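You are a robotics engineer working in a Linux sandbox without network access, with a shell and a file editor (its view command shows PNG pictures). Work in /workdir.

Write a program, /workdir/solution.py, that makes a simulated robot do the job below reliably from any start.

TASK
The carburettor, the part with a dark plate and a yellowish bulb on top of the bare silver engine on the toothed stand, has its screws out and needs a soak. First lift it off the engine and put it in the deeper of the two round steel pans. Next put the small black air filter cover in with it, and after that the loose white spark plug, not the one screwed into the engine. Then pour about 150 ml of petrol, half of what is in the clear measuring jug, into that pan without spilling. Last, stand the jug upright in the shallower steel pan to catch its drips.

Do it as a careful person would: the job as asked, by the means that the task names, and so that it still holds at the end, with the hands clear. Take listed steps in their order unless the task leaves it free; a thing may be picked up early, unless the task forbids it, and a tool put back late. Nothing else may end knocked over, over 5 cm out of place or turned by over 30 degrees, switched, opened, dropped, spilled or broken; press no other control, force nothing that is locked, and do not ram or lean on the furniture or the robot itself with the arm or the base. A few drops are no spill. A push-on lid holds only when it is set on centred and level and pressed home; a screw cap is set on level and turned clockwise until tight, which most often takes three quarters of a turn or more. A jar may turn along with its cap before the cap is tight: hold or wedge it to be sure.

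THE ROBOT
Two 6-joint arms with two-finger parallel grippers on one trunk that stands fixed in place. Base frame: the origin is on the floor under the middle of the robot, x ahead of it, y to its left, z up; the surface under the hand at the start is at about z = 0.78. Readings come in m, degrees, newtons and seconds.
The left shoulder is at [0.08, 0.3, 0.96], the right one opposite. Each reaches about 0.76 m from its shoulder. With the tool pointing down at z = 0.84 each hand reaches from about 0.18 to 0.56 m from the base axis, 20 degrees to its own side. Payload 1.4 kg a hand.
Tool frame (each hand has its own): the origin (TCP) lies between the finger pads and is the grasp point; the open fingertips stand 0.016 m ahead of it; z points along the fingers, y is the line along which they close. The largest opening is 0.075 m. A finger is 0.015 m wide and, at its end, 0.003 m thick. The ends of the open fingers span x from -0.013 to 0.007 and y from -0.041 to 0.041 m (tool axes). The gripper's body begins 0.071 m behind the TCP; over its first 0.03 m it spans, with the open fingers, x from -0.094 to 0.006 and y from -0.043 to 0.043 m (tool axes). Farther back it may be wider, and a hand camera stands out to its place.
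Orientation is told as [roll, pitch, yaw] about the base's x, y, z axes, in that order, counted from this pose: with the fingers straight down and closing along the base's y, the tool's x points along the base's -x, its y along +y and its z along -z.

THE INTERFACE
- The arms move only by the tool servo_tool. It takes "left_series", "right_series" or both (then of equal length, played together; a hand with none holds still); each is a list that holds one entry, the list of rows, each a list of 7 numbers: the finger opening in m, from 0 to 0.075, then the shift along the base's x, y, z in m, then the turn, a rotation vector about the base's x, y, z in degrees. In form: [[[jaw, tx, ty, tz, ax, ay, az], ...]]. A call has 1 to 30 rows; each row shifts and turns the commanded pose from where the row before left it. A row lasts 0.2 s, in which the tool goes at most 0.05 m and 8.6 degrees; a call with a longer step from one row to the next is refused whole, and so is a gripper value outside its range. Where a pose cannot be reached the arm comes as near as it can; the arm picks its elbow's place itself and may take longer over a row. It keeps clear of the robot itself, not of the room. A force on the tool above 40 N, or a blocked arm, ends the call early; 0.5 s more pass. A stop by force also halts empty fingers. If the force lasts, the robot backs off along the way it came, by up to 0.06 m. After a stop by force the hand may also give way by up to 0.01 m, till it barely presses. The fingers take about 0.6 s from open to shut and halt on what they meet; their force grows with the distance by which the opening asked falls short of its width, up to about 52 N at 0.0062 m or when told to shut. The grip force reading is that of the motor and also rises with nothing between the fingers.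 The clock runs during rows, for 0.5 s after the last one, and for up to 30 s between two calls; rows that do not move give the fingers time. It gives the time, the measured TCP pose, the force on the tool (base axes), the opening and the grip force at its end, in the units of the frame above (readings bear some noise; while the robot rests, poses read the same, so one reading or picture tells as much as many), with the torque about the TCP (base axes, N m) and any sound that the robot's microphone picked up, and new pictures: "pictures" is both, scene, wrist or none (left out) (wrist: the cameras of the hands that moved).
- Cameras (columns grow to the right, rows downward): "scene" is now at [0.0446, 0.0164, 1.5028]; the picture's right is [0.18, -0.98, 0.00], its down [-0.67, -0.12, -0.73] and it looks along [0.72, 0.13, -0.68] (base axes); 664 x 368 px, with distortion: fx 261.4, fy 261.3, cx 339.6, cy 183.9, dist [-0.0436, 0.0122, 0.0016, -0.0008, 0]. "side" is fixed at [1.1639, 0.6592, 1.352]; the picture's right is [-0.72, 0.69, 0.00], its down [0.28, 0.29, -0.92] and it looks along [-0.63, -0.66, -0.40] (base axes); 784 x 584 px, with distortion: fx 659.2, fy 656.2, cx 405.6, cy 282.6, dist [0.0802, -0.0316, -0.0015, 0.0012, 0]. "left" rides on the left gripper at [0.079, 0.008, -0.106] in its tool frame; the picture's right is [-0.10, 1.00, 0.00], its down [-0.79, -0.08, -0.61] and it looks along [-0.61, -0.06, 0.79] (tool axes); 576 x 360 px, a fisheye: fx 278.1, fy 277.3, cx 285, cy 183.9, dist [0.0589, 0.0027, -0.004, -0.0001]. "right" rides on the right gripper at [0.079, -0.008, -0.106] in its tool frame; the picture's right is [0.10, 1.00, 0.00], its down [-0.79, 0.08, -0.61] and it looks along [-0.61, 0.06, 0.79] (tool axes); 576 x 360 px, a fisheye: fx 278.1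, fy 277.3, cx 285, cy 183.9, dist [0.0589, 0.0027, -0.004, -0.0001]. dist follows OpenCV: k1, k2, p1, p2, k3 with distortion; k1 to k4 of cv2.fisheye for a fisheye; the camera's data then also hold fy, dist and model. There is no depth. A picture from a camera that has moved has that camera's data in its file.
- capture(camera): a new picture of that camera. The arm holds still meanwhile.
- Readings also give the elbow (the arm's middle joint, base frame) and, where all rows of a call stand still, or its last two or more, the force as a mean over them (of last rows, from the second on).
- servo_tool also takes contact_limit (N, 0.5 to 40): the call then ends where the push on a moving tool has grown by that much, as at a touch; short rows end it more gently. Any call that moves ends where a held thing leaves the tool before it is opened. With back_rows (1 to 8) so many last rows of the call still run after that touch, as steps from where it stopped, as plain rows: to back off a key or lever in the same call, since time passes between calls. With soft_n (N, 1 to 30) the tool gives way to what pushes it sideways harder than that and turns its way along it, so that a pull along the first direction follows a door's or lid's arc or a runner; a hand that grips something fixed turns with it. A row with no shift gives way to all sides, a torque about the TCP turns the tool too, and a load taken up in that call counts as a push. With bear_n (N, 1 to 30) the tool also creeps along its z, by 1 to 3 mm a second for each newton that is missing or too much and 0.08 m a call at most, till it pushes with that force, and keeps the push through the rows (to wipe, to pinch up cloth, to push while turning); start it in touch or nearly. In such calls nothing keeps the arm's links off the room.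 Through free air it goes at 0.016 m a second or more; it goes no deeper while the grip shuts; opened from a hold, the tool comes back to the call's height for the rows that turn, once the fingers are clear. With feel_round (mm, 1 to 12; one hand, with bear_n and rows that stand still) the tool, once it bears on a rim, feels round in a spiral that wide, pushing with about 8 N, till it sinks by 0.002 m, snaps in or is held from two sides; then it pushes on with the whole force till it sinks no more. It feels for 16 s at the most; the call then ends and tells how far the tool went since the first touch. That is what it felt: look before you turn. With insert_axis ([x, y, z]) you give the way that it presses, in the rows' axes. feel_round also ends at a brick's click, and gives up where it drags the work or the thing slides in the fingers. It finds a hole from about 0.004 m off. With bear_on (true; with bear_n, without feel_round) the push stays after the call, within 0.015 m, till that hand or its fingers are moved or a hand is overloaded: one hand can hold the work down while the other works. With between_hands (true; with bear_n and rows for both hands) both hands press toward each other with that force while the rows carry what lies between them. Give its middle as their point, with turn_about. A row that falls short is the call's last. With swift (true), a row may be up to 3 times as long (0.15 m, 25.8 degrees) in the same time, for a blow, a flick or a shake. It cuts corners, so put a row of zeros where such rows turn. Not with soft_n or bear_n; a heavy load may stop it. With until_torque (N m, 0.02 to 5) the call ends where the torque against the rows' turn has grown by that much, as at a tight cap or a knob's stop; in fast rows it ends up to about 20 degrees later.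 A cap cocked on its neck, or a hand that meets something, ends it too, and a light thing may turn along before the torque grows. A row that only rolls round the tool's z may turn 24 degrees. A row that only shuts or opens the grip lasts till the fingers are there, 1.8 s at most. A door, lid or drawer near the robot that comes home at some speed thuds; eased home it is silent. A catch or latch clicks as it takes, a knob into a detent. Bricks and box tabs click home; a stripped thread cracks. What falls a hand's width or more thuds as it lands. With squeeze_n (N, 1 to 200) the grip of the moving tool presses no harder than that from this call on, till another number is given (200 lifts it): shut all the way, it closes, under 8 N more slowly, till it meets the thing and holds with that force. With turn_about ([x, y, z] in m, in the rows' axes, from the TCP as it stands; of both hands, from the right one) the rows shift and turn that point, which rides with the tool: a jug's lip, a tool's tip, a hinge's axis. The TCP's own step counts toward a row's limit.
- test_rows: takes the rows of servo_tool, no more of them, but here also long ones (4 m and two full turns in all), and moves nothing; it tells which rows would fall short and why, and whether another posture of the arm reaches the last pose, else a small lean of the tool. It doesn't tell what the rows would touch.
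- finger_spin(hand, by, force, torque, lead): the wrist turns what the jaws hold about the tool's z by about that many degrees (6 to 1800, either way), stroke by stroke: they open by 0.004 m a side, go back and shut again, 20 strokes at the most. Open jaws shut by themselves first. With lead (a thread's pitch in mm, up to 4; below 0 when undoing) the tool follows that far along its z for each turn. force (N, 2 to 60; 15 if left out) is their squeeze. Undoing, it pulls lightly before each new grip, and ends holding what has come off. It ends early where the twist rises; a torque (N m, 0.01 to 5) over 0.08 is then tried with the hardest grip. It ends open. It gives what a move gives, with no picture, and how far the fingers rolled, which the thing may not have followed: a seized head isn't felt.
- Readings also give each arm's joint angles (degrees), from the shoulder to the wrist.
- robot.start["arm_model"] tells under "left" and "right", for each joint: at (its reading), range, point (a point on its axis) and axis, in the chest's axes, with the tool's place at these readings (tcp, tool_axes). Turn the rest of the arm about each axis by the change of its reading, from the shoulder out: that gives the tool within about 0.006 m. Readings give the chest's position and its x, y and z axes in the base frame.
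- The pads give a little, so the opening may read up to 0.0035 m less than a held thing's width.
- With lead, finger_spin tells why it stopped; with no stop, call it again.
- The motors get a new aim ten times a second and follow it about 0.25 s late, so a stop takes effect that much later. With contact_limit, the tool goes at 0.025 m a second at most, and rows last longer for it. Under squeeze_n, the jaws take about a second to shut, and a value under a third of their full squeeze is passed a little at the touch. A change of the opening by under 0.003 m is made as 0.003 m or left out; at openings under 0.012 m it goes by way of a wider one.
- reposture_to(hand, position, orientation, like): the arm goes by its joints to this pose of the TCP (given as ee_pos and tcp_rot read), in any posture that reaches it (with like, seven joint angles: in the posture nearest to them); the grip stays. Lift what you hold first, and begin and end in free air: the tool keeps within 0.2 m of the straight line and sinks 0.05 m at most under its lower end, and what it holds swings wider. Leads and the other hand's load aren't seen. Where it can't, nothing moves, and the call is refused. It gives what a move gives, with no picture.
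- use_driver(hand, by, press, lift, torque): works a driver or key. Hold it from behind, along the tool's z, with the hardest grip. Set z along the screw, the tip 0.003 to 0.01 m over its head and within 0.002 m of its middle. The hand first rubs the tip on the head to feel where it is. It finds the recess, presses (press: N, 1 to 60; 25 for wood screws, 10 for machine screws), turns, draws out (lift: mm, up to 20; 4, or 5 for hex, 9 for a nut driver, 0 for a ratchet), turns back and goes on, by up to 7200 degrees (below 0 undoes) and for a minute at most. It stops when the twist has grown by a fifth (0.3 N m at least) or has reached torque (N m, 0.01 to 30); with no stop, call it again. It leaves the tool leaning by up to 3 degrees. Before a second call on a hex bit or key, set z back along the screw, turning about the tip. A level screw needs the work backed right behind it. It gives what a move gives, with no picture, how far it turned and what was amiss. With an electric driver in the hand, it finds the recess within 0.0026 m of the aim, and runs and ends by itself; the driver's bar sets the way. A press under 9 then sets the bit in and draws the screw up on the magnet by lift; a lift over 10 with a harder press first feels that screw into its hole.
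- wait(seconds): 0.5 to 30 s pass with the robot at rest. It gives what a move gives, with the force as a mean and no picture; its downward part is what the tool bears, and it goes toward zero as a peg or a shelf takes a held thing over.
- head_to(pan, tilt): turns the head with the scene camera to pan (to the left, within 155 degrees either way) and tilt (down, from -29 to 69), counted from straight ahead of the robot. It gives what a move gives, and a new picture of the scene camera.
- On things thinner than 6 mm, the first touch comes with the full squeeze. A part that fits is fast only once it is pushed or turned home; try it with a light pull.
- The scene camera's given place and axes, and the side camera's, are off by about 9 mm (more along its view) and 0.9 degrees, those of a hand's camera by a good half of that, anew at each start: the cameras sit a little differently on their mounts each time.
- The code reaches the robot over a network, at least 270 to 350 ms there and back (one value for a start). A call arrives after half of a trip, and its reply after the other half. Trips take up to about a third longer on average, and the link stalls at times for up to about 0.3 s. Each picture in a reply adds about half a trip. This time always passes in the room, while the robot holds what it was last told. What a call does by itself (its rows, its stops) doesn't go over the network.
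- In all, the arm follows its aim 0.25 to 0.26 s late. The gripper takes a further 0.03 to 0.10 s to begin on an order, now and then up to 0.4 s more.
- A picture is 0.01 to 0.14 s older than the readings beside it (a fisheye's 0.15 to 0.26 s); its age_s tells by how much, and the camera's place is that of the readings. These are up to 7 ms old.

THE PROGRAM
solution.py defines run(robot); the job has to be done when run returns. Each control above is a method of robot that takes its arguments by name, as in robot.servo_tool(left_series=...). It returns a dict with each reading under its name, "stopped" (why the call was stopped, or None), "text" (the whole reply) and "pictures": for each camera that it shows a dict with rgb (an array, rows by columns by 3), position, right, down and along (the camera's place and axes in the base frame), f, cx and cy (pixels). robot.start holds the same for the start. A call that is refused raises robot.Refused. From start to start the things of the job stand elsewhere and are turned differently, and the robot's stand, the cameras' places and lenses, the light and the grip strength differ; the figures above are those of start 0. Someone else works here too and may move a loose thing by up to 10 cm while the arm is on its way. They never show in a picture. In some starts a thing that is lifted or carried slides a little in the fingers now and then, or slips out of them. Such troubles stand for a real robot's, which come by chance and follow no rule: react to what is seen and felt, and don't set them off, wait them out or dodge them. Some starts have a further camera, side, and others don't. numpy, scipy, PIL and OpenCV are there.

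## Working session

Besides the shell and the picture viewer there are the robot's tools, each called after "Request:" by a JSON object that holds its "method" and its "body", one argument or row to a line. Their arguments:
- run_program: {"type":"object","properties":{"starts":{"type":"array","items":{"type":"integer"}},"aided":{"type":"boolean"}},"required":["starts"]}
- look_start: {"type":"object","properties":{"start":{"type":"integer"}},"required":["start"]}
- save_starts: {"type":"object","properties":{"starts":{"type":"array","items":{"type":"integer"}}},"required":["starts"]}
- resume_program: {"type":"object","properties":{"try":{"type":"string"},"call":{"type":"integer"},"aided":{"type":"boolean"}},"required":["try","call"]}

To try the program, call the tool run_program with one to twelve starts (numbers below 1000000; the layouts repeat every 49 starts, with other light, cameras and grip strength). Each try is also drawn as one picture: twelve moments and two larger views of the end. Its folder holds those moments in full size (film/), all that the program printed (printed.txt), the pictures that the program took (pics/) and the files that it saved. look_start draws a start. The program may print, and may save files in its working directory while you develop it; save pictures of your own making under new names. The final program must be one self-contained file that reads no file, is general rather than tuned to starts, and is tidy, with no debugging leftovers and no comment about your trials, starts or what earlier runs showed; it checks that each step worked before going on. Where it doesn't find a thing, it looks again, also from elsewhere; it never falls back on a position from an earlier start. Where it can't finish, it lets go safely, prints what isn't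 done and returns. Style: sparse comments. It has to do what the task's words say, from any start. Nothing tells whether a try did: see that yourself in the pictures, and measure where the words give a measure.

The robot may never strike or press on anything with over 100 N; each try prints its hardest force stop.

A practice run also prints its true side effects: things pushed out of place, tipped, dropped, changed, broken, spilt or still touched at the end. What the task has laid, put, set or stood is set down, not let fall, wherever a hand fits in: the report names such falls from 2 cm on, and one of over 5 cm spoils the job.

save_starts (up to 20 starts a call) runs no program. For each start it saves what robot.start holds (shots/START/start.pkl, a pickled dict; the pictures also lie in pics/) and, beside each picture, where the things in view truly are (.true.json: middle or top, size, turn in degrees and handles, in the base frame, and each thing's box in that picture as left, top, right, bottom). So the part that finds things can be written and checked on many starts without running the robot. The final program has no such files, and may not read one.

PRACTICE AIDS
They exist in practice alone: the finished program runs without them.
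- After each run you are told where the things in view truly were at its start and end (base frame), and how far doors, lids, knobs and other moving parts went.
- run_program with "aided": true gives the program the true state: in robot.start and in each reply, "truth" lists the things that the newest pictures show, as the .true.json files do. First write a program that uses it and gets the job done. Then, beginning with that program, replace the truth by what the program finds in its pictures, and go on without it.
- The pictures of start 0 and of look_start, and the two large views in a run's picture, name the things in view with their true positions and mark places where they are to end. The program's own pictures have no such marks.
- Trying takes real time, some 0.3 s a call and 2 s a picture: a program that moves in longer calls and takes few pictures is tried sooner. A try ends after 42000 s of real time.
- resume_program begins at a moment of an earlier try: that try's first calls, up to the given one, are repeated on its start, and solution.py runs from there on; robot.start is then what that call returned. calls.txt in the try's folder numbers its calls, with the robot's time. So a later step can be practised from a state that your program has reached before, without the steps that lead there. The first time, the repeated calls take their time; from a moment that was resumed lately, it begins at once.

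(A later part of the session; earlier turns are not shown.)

```bash
cd /workdir; cat src/c_arm.py src/d_plan.py
```

```text
from b_calib import *


class Trouble(Exception):
    """A step that cannot be finished."""


class Rig:
    """The robot, its newest readings and its calibration."""

    def __init__(self, robot):
        self.robot = robot
        self.now = start = robot.start
        chest = pose(np.array(start["chest axes"]).T, start["chest position"])
        chains = {s: Kinematics(start["arm_model"][s], chest) for s in SIDES}
        self.cal = Calibration(chains, None)
        self.left, self.right = Arm(self, "left"), Arm(self, "right")

    def call(self, name, **args):
        reply = getattr(self.robot, name)(**args)
        if "left_ee_pos" in reply:
            self.now = reply
        return reply

    def head_view(self, pan=None, tilt=None):
        reply = self.call("capture", camera="scene") if pan is None else self.call("head_to", pan=pan, tilt=tilt)
        return self.cal.place(View(reply["pictures"]["scene"]))


class Arm:
    """Moves one hand to true poses. Rows shift the command, so the sag already taken up stays taken up."""

    def __init__(self, rig, side):
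        self.rig, self.side, self.cal = rig, side, rig.cal
        self.chain = rig.cal.chains[side]
        self.jaw = min(self.width, JAW)
        self.held = None

    def reading(self, name):
        return self.rig.now[f"{self.side}_{name}"]

    @property
    def q(self):
        return np.radians(self.reading("joint angles"))[Kinematics.JOINTS]

    @property
    def width(self):
        return self.reading("width")

    @property
    def read(self):
        return pose(Rotation.from_euler("xyz", self.reading("tcp_rot"), degrees=True).as_matrix() @ DOWN_POSE,
                    self.reading("ee_pos"))

    @property
    def tool(self):
        return self.cal.tool_at(self.side, self.q, self.read)

    @property
    def foot(self):
        return self.chain.points[0]

    def rows(self, start, stops, step, turn):
        rows = []
        for stop in stops:
            far, angle = gap(start, stop)
            n = max(1, math.ceil(max(far / step, angle / turn)))
            move = np.r_[stop[:3, 3] - start[:3, 3], np.degrees(rotvec(stop[:3, :3] @ start[:3, :3].T))] / n
            rows += [[self.jaw] + move.tolist()] * n
            start = stop
        return rows

    def send(self, rows, **options):
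        """Plays rows. Gives the reason if they were stopped."""
        for i in range(0, len(rows), 30):
            reply = self.rig.call("servo_tool", **{f"{self.side}_series": [rows[i:i + 30]]}, **options)
            if reply["stopped"]:
                return reply["stopped"]
            if any("out of reach" in key for key in reply):
                return "out of reach"
        return None

    def play(self, path, step=0.035, turn=6.0, **options):
        """Follows a list of joint readings."""
        return self.send(self.rows(self.read, [self.chain.forward(q) for q in path], step, turn), **options)

    def slide(self, T, step=0.012, **options):
        """Goes straight to the true pose T."""
        path = self.cal.joints_for(self.side, line(self.tool, T))
        if np.isnan(path).any():
            return "out of reach"
        return self.play(path, step, **options)

    def nudge(self, T, gain=1.0, **options):
        """Shifts the command by what the tool lacks of the true pose T."""
        here, read = self.tool, self.read
        return self.send(self.rows(read, [blend(here, T, gain) @ inv(here) @ read], 0.01, 3.0), **options)

    def settle(self, T, near=0.001, angle=0.4, tries=8):
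        for _ in range(tries):
            far, off = gap(self.tool, T)
            if far < near and off < angle:
                return True
            if self.nudge(T, 0.9):
                break
        return False

    def grip(self, opening, **options):
        self.jaw = float(np.clip(opening, 0.0, JAW))
        return self.send([[self.jaw] + [0.0] * 6] * 2, **options)

    def shoot(self, locate=True):
        picture = self.rig.call("capture", camera=self.side)["pictures"][self.side]
        shot = self.cal.place(Shot(picture, self.side, self.q, self.read, self.width))
        if self.held is not None:
            shot.hidden = [self.held]
        if locate:
            self.cal.link(shot, 0.002, 0.012)
            self.cal.refine(shot)
        return shot
from c_arm import *


def hand_balls(opening):
    """The gripper and its camera as balls (x, y, z, radius) in tool axes."""
    balls = []
    for s in (-1, 1):
        balls += [(x, s * (opening / 2 + r), z, r) for x, z, r in (
            (0.005, 0.014, 0.002), (-0.001, 0.014, 0.002), (0.004, 0.003, 0.003), (-0.009, 0.002, 0.003),
            (0.002, -0.009, 0.005), (-0.018, -0.012, 0.005), (0.0, -0.023, 0.008), (-0.030, -0.028, 0.007),
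            (-0.003, -0.041, 0.012), (-0.025, -0.046, 0.011), (-0.050, -0.048, 0.009), (-0.005, -0.060, 0.015),
            (-0.035, -0.062, 0.014), (-0.062, -0.063, 0.013), (-0.085, -0.064, 0.012))]
    balls += [(x, y, -0.084, 0.018) for x in (-0.010, -0.044, -0.078) for y in (-0.028, 0.0, 0.028)]
    balls += [(-0.044, 0, z, 0.035) for z in (-0.115, -0.145, -0.175)]
    balls += [(x, 0, -0.114, 0.011) for x in (0.0, 0.02, 0.04, 0.06)] + [(0.085, 0, -0.114, 0.022)]
    return np.array(balls)


def arm_balls(arm, q, opening=None, held=None):
    """Centres and radii of the balls of the hand, a held thing and the arm, for an array of joint readings."""
    T, points, links = arm.cal.true_frames(arm.side, q)
    balls = hand_balls(arm.jaw if opening is None else opening)
    if held is not None:
        balls = np.vstack([balls, np.c_[held, np.zeros(len(held))]])
    centres = balls[:, :3] @ np.swapaxes(T[:, :3, :3], 1, 2) + T[:, None, :3, 3]
    outward = links[3] @ (arm.chain.axes[4] * np.sign(arm.chain.axes[4] @ arm.chain.out))
    elbow, bend, wrist = points[2:5]
    rest = [wrist + 0.06 * outward, bend + 0.02 * outward] + [bend + s * (elbow - bend) for s in np.linspace(0, 1, 6)]
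    radii = np.r_[balls[:, 3], 0.043, 0.043, 0.047, 0.04, 0.04, 0.04, 0.045, 0.055]
    return np.concatenate([centres, np.stack(rest, 1)], 1), radii


def box_distance(p, low, high):
    d = np.maximum(np.asarray(low) - p, p - np.asarray(high))
    return np.linalg.norm(np.maximum(d, 0), axis=-1) + np.minimum(d.max(-1), 0)


def solid_distance(solid, p):
    """Signed distance from points to a box or a rod, or to a prism, a drum or a flared wall along z."""
    kind, a, b = solid[:3]
    if kind == "box":
        return box_distance(p, a, b)
    if kind == "prism":
        run = np.roll(a, -1, 0) - a
        out = np.c_[run[:, 1], -run[:, 0]] / np.linalg.norm(run, axis=1)[:, None]
        side = (p[..., :2] @ out.T - (a * out).sum(1)).max(-1)
        return box_distance(np.stack([side, p[..., 2]], -1), (-1, b[0]), (0, b[1]))
    if kind != "rod":
        p = np.stack([np.hypot(p[..., 0], p[..., 1]), p[..., 2]], -1)
    if kind == "drum":
        return box_distance(p, (-a, b[0]), (a, b[1]))
    p, run = p - a, np.subtract(b, a)
    p = p - np.clip(p @ run / (run @ run), 0, 1)[..., None] * run + 1e-9
    far = np.linalg.norm(p, axis=-1)
    return far - (far / np.linalg.norm(p / solid[3], axis=-1) if np.ndim(solid[3]) else solid[3])


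class World:
    """What the arms must keep clear of: each entry is a pose and solids in that pose's axes."""

    def __init__(self):
        self.edge = 0.15
        self.things = {
            "bench": (np.eye(4), [("box", (0.15, -2, 0), (3, 2, BENCH))]),
            "trunk": (np.eye(4), [("box", (-0.2, -0.42, 0.7), (0.152, 0.42, 0.91)), ("drum", 0.04, (0.8, 1.6))])}

    def distance(self, points, skip=()):
        best = np.full(points.shape[:-1], 1.0)
        for name, (T, solids) in self.things.items():
            if name not in skip:
                local = apply(inv(T), points)
                for solid in solids:
                    best = np.minimum(best, solid_distance(solid, local))
        return best

    def relief(self, centre, half, cell):
        """Heights of the things' tops on a square grid."""
        u = np.arange(-half, half + cell / 2, cell)
        points = np.dstack(np.meshgrid(u, u, indexing="ij") + (np.full((len(u),) * 2, 0.12),)) + centre
        for _ in range(40):
            points[..., 2] -= np.maximum(self.distance(points), 0)
        return points[..., 2]

    def clearance(self, arm, q, opening=None, held=None, skip=()):
        """Least gap for each row of joint readings; -1 where they are out of range."""
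        q = np.atleast_2d(q)
        ok = arm.chain.room(q) > 0
        gaps = np.full(len(q), -1.0)
        if ok.any():
            centres, radii = arm_balls(arm, q[ok], opening, arm.held if held is None else held)
            gaps[ok] = (self.distance(centres, skip) - radii).min(1)
        return gaps

    def stopovers(self, arm, ends, count, rng):
        """Random postures on the way between two others."""
        swings = [bearing(T[:3, 3] - arm.foot) for T in arm.chain.forward(ends)]
        share = rng.uniform(-0.15, 1.15, count)
        swing = swings[0] + share * (swings[1] - swings[0]) + rng.normal(0, 6, count)
        far, high = rng.uniform(0.16, 0.55, count), BENCH + 0.06 + 0.38 * rng.random(count) ** 1.7
        q = arm.chain.solve(np.array([pose(tool_axes(s, lean), arm.foot * (1, 1, 0) + heading(s) * r + UP * z)
                                      for s, r, z, lean in zip(swing, far, high, rng.uniform(-10, 55, count))]))
        share = np.clip(share + rng.normal(0, 0.4, count), 0, 1)[:, None]
        q[:, 4:] = (ends[0] + share * (ends[1] - ends[0]))[:, 4:]
        near = ends[rng.integers(2, size=count // 8)] + rng.normal(0, 0.13, (count // 8, 6))
        return np.vstack([q, near])

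    def route(self, arm, goal, margin=0.03):
        """Joint readings that lead the arm round the things to the goal, or None. A load is kept low."""
        ends = np.array([np.clip(arm.q, arm.chain.low + 0.01, arm.chain.high - 0.01), goal])
        weights = np.array([0.4, 0.4, 0.35, 0.22, 0.18, 0.08])
        end_gaps = np.minimum(self.clearance(arm, ends), margin) - 0.002

        def leg(a, b):
            n = max(1, math.ceil(np.linalg.norm((b - a) * weights) / 0.015))
            return a + (b - a) * np.arange(1, n + 1)[:, None] / n

        def free(qs):
            near = np.linalg.norm((qs[:, None] - ends) * weights, axis=-1)
            return self.clearance(arm, qs) >= np.minimum((end_gaps + 0.15 * near).min(1), margin)

        if arm.chain.room(ends[1]) <= 0:
            return None
        if free(leg(*ends)).all():
            return leg(*ends)
        rng = np.random.default_rng(0)
        for count in (1500, 3000):
            nodes = self.stopovers(arm, ends, count, rng)
            nodes = np.vstack([ends, nodes[free(nodes) & (arm.chain.room(nodes) > 4)]])
            span = np.linalg.norm((nodes[:, None] - nodes) * weights, axis=-1)
            x, _, z = arm.chain.forward(nodes)[:, :3, 3].T
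            toll = 1 + (arm.held is not None) * (150 * (z - BENCH) ** 2 + 200 * np.maximum(self.edge + 0.03 - x, 0))
            close = span <= np.sort(span, 1)[:, min(20, len(nodes) - 1), None]
            cost = (close | close.T) * (span + 0.01) * (toll + toll[:, None])
            known = set()
            for _ in range(300):
                before = csgraph.dijkstra(cost, indices=0, return_predecessors=True)[1]
                if before[1] < 0:
                    break
                stops = [1]
                while stops[0]:
                    stops.insert(0, before[stops[0]])
                for a, b in set(zip(stops, stops[1:])) - known:
                    if free(leg(nodes[a], nodes[b])).all():
                        known.add((a, b))
                    else:
                        cost[a, b] = cost[b, a] = 0
                if known.issuperset(zip(stops, stops[1:])):
                    path = []
                    while len(stops) > 1:
                        k = max(k for k in range(1, len(stops)) if (k <= 2 or arm.held is None)
                                and free(leg(*nodes[stops][[0, k]])).all())
                        path += list(leg(*nodes[stops][[0, k]])) + [nodes[stops[k]]]
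                        stops = stops[k:]
                    return np.array(path[:-1])
        return None

    def travel(self, arm, T, margin=0.03):
        path = self.route(arm, arm.cal.joints_for(arm.side, T), margin)
        return path is not None and not arm.play(path)


def aimed(point, far, azimuth, lean, roll=0.0):
    """The tool's pose from which its camera sees the point just past the fingertips."""
    R = tool_axes(azimuth, lean, roll)
    return pose(R, point - R @ (np.array([0.08, 0, -0.106]) + far * np.array([-0.39, 0, 0.92])))
```

```bash
cd /workdir; cat src/e_fit.py src/f_things.py
```

```text
from d_plan import *
# Kinds of marks: any edge, a step in brightness, a step in yellowness, red print.
EDGE, LIGHT, WARM, RED = range(4)
BINS = 8
YELLOW = np.float32([-3.2, 7.2, -4.0])


def ring(r, z, at=(0, 0), n=32):
    a = np.linspace(0, 2 * np.pi, n + 1)
    return np.c_[at[0] + r * np.cos(a), at[1] + r * np.sin(a), np.full(n + 1, z)]


def loop(corners, z):
    return np.array([(x, y, z) for x, y in list(corners) + [corners[0]]])


def square(half, step):
    u = np.arange(-round(half / step), round(half / step) + 1) * step
    return np.stack(np.meshgrid(u, u, [0.0]), -1).reshape(-1, 3)


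def corners_of(solid):
    kind, a, b = solid[:3]
    if kind == "box":
        return np.stack(np.meshgrid(*zip(a, b)), -1).reshape(-1, 3)
    if kind == "prism":
        return np.vstack([loop(a, z) for z in b])
    if kind == "drum":
        return np.vstack([ring(a, z) for z in b])
    if kind == "wall":
        return np.vstack([ring(r + solid[3], z) for r, z in (a, b)])
    ball = np.vstack([ring(math.cos(t), math.sin(t), n=12) for t in np.linspace(-1.4, 1.4, 7)]) * solid[3]
    return np.vstack([ball + a, ball + b])


def facing(direction):
    z = unit(direction)
    x = unit(np.cross(z, UP if abs(z[2]) < 0.999 else (1, 0, 0)))
    return np.array([x, np.cross(z, x), z]).T


def in_sight(distance, points, eye, depth):
    rays = eye - points
    rays /= np.linalg.norm(rays, axis=1)[:, None]
    steps = np.arange(0.0, min(depth, np.linalg.norm(eye - points.mean(0)) - 0.03), 0.0035)
    return distance(points[:, None] + rays[:, None] * steps[:, None]).min(1, initial=1) > -0.001


class Shape:
    """A thing's solids, and the marks that their outlines and its painted or creased lines leave in a picture."""

    def __init__(self, parts, lines=(), clear=False):
        self.solids = [solid for solid, _ in parts]
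        self.parts = [(corners_of(solid), marks) for solid, marks in parts]
        self.lines = [(np.array(points, float), marks) for points, marks in lines]
        self.clear = clear
        points = np.vstack([p for p, _ in self.parts])
        self.hull = points[ConvexHull(points).vertices]
        self.middle = (points.min(0) + points.max(0)) / 2
        self.radius = np.linalg.norm(points - self.middle, axis=1).max()

    def distance(self, points):
        return np.min([solid_distance(solid, points) for solid in self.solids], 0)

    def marks(self, eye, spacing):
        """Rows of point, tangent, kind and weight, as seen from the eye; all in the thing's axes."""
        axes = facing(self.middle - eye)

        def flat(points):
            local = (points - eye) @ axes
            return local[:, :2] / local[:, 2:] * np.linalg.norm(self.middle - eye)

        curves = list(self.lines)
        for points, marks in self.parts:
            order = cv2.convexHull(flat(points).astype(np.float32) * 1000, clockwise=True, returnPoints=False)[:, 0]
            curves.append((points[np.r_[order, order[0]]], marks))
        rows = []
        for points, marks in curves:
            run = np.r_[0, np.cumsum(np.linalg.norm(np.diff(flat(points), axis=0), axis=1) + 1e-9)]
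            n = max(min(len(points), 10), round(run[-1] / spacing))
            at = np.interp((np.arange(n) + 0.5) / n * run[-1], run, np.arange(len(run)))
            along = np.diff(points, axis=0)[at.astype(int)]
            spots = points[at.astype(int)] + along * (at % 1)[:, None]
            rows += [np.c_[spots, along, np.full(n, kind), np.full(n, weight * run[-1] / n)]
                     for kind, weight in marks.items()]
        rows = np.vstack(rows)
        return rows[in_sight(self.distance, rows[:, :3], eye, 0.001 if self.clear else 1.6 * self.radius)]


def edge_filters():
    y, x = np.mgrid[-6:7, -6:7].astype(np.float32)
    for a in np.arange(BINS) * np.pi / BINS:
        along, across = x * math.cos(a) + y * math.sin(a), x * math.sin(a) - y * math.cos(a)
        kernel = across * np.exp(-along ** 2 / 12.5 - across ** 2 / 2)
        yield 2 * kernel / np.abs(kernel).sum()


def blurred(image, sigma):
    if sigma > 3:
        size = (2 * round(sigma * 1.2) + 1,) * 2
        return cv2.blur(cv2.blur(image, size), size)
    return cv2.GaussianBlur(image, (0, 0), sigma)


class Patch:
    """The part of a picture that shows a ball of space, as maps of the marks found there."""

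    def __init__(self, view, centre, radius, cell=0.0007):
        self.view = view
        self.far = np.linalg.norm(centre - view.eye)
        self.axes = facing(centre - view.eye)
        wide = math.tan(math.asin(min(radius / self.far, 0.8)))
        self.f = min(1.2 * view.f[0], self.far / cell, 170 / wide)
        self.half = int(wide * self.f) + 6
        u = np.arange(-self.half, self.half + 1) / self.f
        px = view.project(np.dstack(np.meshgrid(u, u) + (np.ones((len(u),) * 2),)) @ self.axes.T + view.eye)
        self.valid = view.inside(px) * sample(view.clear(), px, cv2.INTER_NEAREST).astype(np.float32)
        rgb = blurred(view.rgb, 0.5 * view.f[0] / self.f) if self.f < 0.8 * view.f[0] else view.rgb
        self.rgb = sample(rgb, px, cv2.INTER_CUBIC)
        self.log = np.log(self.rgb + np.float32(14))
        self.grey = self.log.mean(2)
        edges = np.abs([cv2.filter2D(self.grey, -1, kernel) for kernel in edge_filters()]) * self.valid
        strongest = edges.max(0)
        edges *= (edges / (strongest + 1e-6)) ** 2
        self.edges = np.tanh(edges / (0.02 + 1.5 * blurred(strongest, 3)))
        self.cache = {}

    def maps(self, kind, slack):
        if (kind, slack) in self.cache:
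            return self.cache[kind, slack]
        r = slack * self.f / self.far
        if kind in (LIGHT, WARM):
            sigma = max(0.8 * r, 1.0)
            level = blurred(self.grey / 0.4 if kind == LIGHT else self.log @ YELLOW, sigma)
            gy, gx = np.float32(2.5 * sigma) * np.array(np.gradient(level))
            maps = [np.tanh(gx * math.sin(a) - gy * math.cos(a)) for a in np.arange(BINS) * np.pi / BINS]
        else:
            maps = self.edges
            if kind == RED:
                size = 2 * round(0.003 * self.f / self.far) + 3
                red = cv2.morphologyEx(blurred(self.log[..., 0] - self.log[..., 1], 1.0), cv2.MORPH_TOPHAT,
                                       np.ones((size, size)))
                maps = [np.tanh((red / 0.08) ** 2) * self.valid]
            disc = cv2.getStructuringElement(cv2.MORPH_ELLIPSE, (2 * round(0.5 * r) + 1,) * 2)
            maps = [blurred(cv2.dilate(m, disc), max(0.45 * r, 0.6)) for m in maps]
            maps = [1.6 * (m - blurred(m, 2 * r + 4)) for m in maps]
        self.cache[kind, slack] = np.vstack([m * self.valid for m in maps])
        return self.cache[kind, slack]

    def scorer(self, shape, T, slack, blocked=None):
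        """A function that rates poses near T by the marks found, and the share of the marks in view."""
        rows = shape.marks(apply(inv(T), self.view.eye), max(shape.radius / 20, slack * shape.radius / 0.05))
        rows[:, 7] /= np.abs(rows[:, 7]).sum()
        if blocked is not None:
            rows[:, 7] *= in_sight(blocked, apply(T, rows[:, :3]), self.view.eye, 0.3)
        local = (apply(T, rows[:, :3]) - self.view.eye) @ self.axes
        along = rows[:, 3:6] @ T[:3, :3].T @ self.axes
        along = along[:, :2] * local[:, 2:] - local[:, :2] * along[:, 2:]
        way = np.round(np.arctan2(along[:, 1], along[:, 0]) / np.pi * BINS).astype(int) % (2 * BINS)
        kinds, size = rows[:, 6].astype(int), 2 * self.half + 1
        weights = np.float32(rows[:, 7] * np.where((way >= BINS) & np.isin(kinds, (LIGHT, WARM)), -1, 1))
        offsets = np.float32((way % BINS) * size * (kinds != RED))
        points = np.float32(np.c_[rows[:, :3], np.ones(len(rows))].T)
        camera = np.array([[self.f, 0, self.half], [0, self.f, self.half], [0, 0, 1]]) @ inv(
            pose(self.axes, self.view.eye))[:3]

        def rate(poses):
            cameras = np.float32(camera @ poses).reshape(-1, 4)
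            total = 0
            for kind in set(kinds):
                some = kinds == kind
                x, y, z = (cameras @ points[:, some]).reshape(len(poses), 3, -1).transpose(1, 0, 2)
                z = np.maximum(z, 0.01)
                total += cv2.remap(self.maps(kind, slack), x / z, np.clip(y / z, 0, size - 1) + offsets[some],
                                   cv2.INTER_LINEAR) @ weights[some]
            return total

        seen = sample(self.valid, local[:, :2] / local[:, 2:] * self.f + self.half)
        return rate, float(seen @ np.abs(weights))


def patches_of(views, centre, radius, cell=0.0007):
    return [Patch(v, centre, radius, cell) for v in views
            if v.inside(v.project(centre), -20) and unit(centre - v.eye) @ v.pose[:3, 2] > 0.4]


def search(shape, views, poses, shifts, slack, keep=1):
    """Tries every pose at every shift. Gives the best few that differ, with their scores."""
    centre = apply(poses[0], shape.middle)
    patches = patches_of(views, centre, shape.radius + np.linalg.norm(shifts, axis=1).max() + 0.01, slack / 3)
    found = []
    for T in poses if patches else ():
        tries = np.tile(T, (len(shifts), 1, 1))
        tries[:, :3, 3] += shifts
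        scores = np.mean([p.scorer(shape, T, slack)[0](tries) for p in patches], 0)
        found.append((scores.max(), tries[scores.argmax()]))
    return distinct(found, keep)


def distinct(found, keep, far=0.015, angle=35):
    best = []
    for score, T in sorted(found, key=lambda f: -f[0]):
        if len(best) < keep and all(np.greater(gap(T, other), (far, angle)).any() for _, other in best):
            best.append((score, T))
    return best


def fit(shape, views, T, shift, turn, axes=np.eye(3), blocked=None, slacks=(0.005, 0.0025, 0.001)):
    """Moves a pose by about the given shifts (m) and turns (degrees) to where the marks agree best."""
    spread = np.r_[np.radians(np.ones(3) * turn), np.ones(3) * shift]
    start, centre = T, apply(T, shape.middle)
    patches = patches_of(views, centre, shape.radius + 2.5 * spread[3:].max() + 0.012)
    rng = np.random.default_rng(0)

    def poses(z):
        x = z * spread
        R = Rotation.from_rotvec(x[:, :3] @ axes.T).as_matrix()
        out = np.tile(start, (len(z), 1, 1))
        out[:, :3, :3], out[:, :3, 3] = R @ start[:3, :3], R @ (start[:3, 3] - centre) + centre + x[:, 3:] @ axes.T
        return out

    mean, cov, score = np.zeros(6), np.eye(6) / 3, 0.0
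    for slack in slacks if patches else ():
        rates, seen = zip(*[p.scorer(shape, T, slack, blocked) for p in patches])
        cov = 3 * cov + 0.003 * np.eye(6)
        for count in (500, 200, 200, 200):
            z = mean + rng.normal(size=(count, 6)) @ np.linalg.cholesky(cov).T
            scores = sum(rate(poses(z)) for rate in rates) / max(sum(seen), 0.4)
            elite = z[np.argsort(0.003 * (z ** 2).sum(1) - scores)[:20]]
            mean, cov = elite.mean(0), 0.8 * np.cov(elite.T) + 0.2 * cov
        T, score = poses(mean[None])[0], float(scores.max())
    return score, T
from e_fit import *
PLAIN, DARK = {EDGE: 1}, {EDGE: 0.7, LIGHT: -0.7}
PLATE = np.array([(-0.0387, -0.033), (-0.036, -0.039), (-0.030, -0.0415), (0.014, -0.0415), (0.020, -0.039),
                  (0.0225, -0.033), (0.0225, 0.0315), (0.020, 0.0385), (0.014, 0.0415), (0.002, 0.0415),
                  (-0.008, 0.0375), (-0.033, 0.0143), (-0.0387, 0.0043)])
FLANGE = np.array([(0.0165, -0.0424), (0.0205, -0.0374), (0.028, 0), (0.0312, 0.0407), (-0.0312, 0.0407),
                   (-0.028, 0), (-0.0205, -0.0374), (-0.0165, -0.0424)])


def oblong(x0, y0, x1, y1, z):
    return loop([(x0, y0), (x1, y0), (x1, y1), (x0, y1)], z)


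CARB = Shape([(("prism", PLATE, (0.0286, 0.037)), {EDGE: 1, LIGHT: -0.3}),
              (("box", (-0.0135, -0.0066, 0), (0.032, 0.032, 0.029)), {LIGHT: -0.4}),
              (("rod", (0.0315, 0.015, 0.0165), (0.0365, 0.015, 0.0165), 0.0084), {WARM: 2.5}),
              (("rod", (-0.012, -0.048, 0.024), (-0.012, -0.048, 0.0277), 0.0061), {WARM: 2.5}),
              (("box", (0.005, 0.03, 0.006), (0.036, 0.048, 0.024)), {})],
             [(loop(PLATE, 0.037), {EDGE: 0.5}), (ring(0.0052, 0.0364, (0.0053, 0.0153)), {LIGHT: -1.5}),
              (oblong(-0.0155, -0.0365, -0.004, -0.0295, 0.0364), {LIGHT: 1}),
              (oblong(0.003, -0.0325, 0.0135, -0.0265, 0.0364), {LIGHT: 1})])
COVER = Shape([(("prism", FLANGE, (0, 0.0136)), DARK),
               (("box", (-0.017, -0.027, 0.0106), (0.017, 0.0372, 0.0266)), DARK)])
PLUG = Shape([(("drum", 0.0026, (-0.0245, -0.016)), {EDGE: 0.5}),
              (("drum", 0.0055, (-0.018, 0.002)), {EDGE: 0.7, LIGHT: 1}),
              (("drum", 0.0095, (0, 0.007)), {EDGE: 0.5}),
              (("drum", 0.0075, (0.005, 0.012)), {EDGE: 0.5}),
              (("drum", 0.0065, (0.011, 0.0225)), {EDGE: 0.5, LIGHT: -1})])
TIN = Shape([(("wall", (0.0735, 0.003), (0.080, 0.054), 0.003), {}), (("drum", 0.072, (0, 0.004)), {})],
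            [(ring(0.0828, 0.0572), PLAIN), (ring(0.0772, 0.0565), {EDGE: 0.5, LIGHT: -0.5}),
             (ring(0.0703, 0.0045), {EDGE: 0.3, LIGHT: 0.7})])
DISH = Shape([(("wall", (0.0655, 0.012), (0.0715, 0.039), 0.002), {EDGE: 0.5}), (("drum", 0.06, (0, 0.013)), {})],
             [(ring(0.0724, 0.0408), {EDGE: 1, LIGHT: -0.3}), (ring(0.0635, 0.0135), {EDGE: 0.4})])
SCALE_ML = np.arange(9) * 125.0
SCALE_Z = np.array([0.0035, 0.021, 0.0375, 0.053, 0.068, 0.0822, 0.096, 0.109, 0.122])
SPOUT = np.array([-0.0695, 0, 0.145])


def jug_wall(degrees, z):
    a, z = np.broadcast_arrays(np.radians(degrees), z)
    r = 0.047 + 0.0868 * z
    return np.stack([r * np.cos(a), r * np.sin(a), z], -1)


def jug_shape(level=None):
    around = np.arange(0, 361, 6)
    rim = jug_wall(around, 0.144) - np.outer(np.exp(-((around - 180) / 17) ** 2), (0.01, 0, 0))
    lines = [(rim, PLAIN)] + ([(jug_wall(around, level), {EDGE: 1.5})] if level else [])
    for k, z in enumerate(SCALE_Z[1:]):
        lines.append((jug_wall((-113, -107, -95 if k % 2 else -102), z), {RED: 1}))
        lines += [(jug_wall((-91, -85, -69 if k == 7 else -78), z + dz), {RED: 1}) for dz in (-0.002, 0.002) if k % 2]
    hook = [(0.093, 0, 0.036), (0.0955, 0, 0.12), (0.088, 0, 0.1315), (0.06, 0, 0.135)]
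    return Shape([(("wall", (0.046, 0.001), (0.0585, 0.144), 0.001), {EDGE: 0.8})]
                 + [(("rod", a, b, np.array([0.005, 0.0095, 0.005])), {EDGE: 1.2}) for a, b in zip(hook, hook[1:])],
                 lines, clear=True)


SHAPES = {"carb": CARB, "cover": COVER, "plug": PLUG, "tin": TIN, "dish": DISH, "jug": jug_shape(0.0445)}
```

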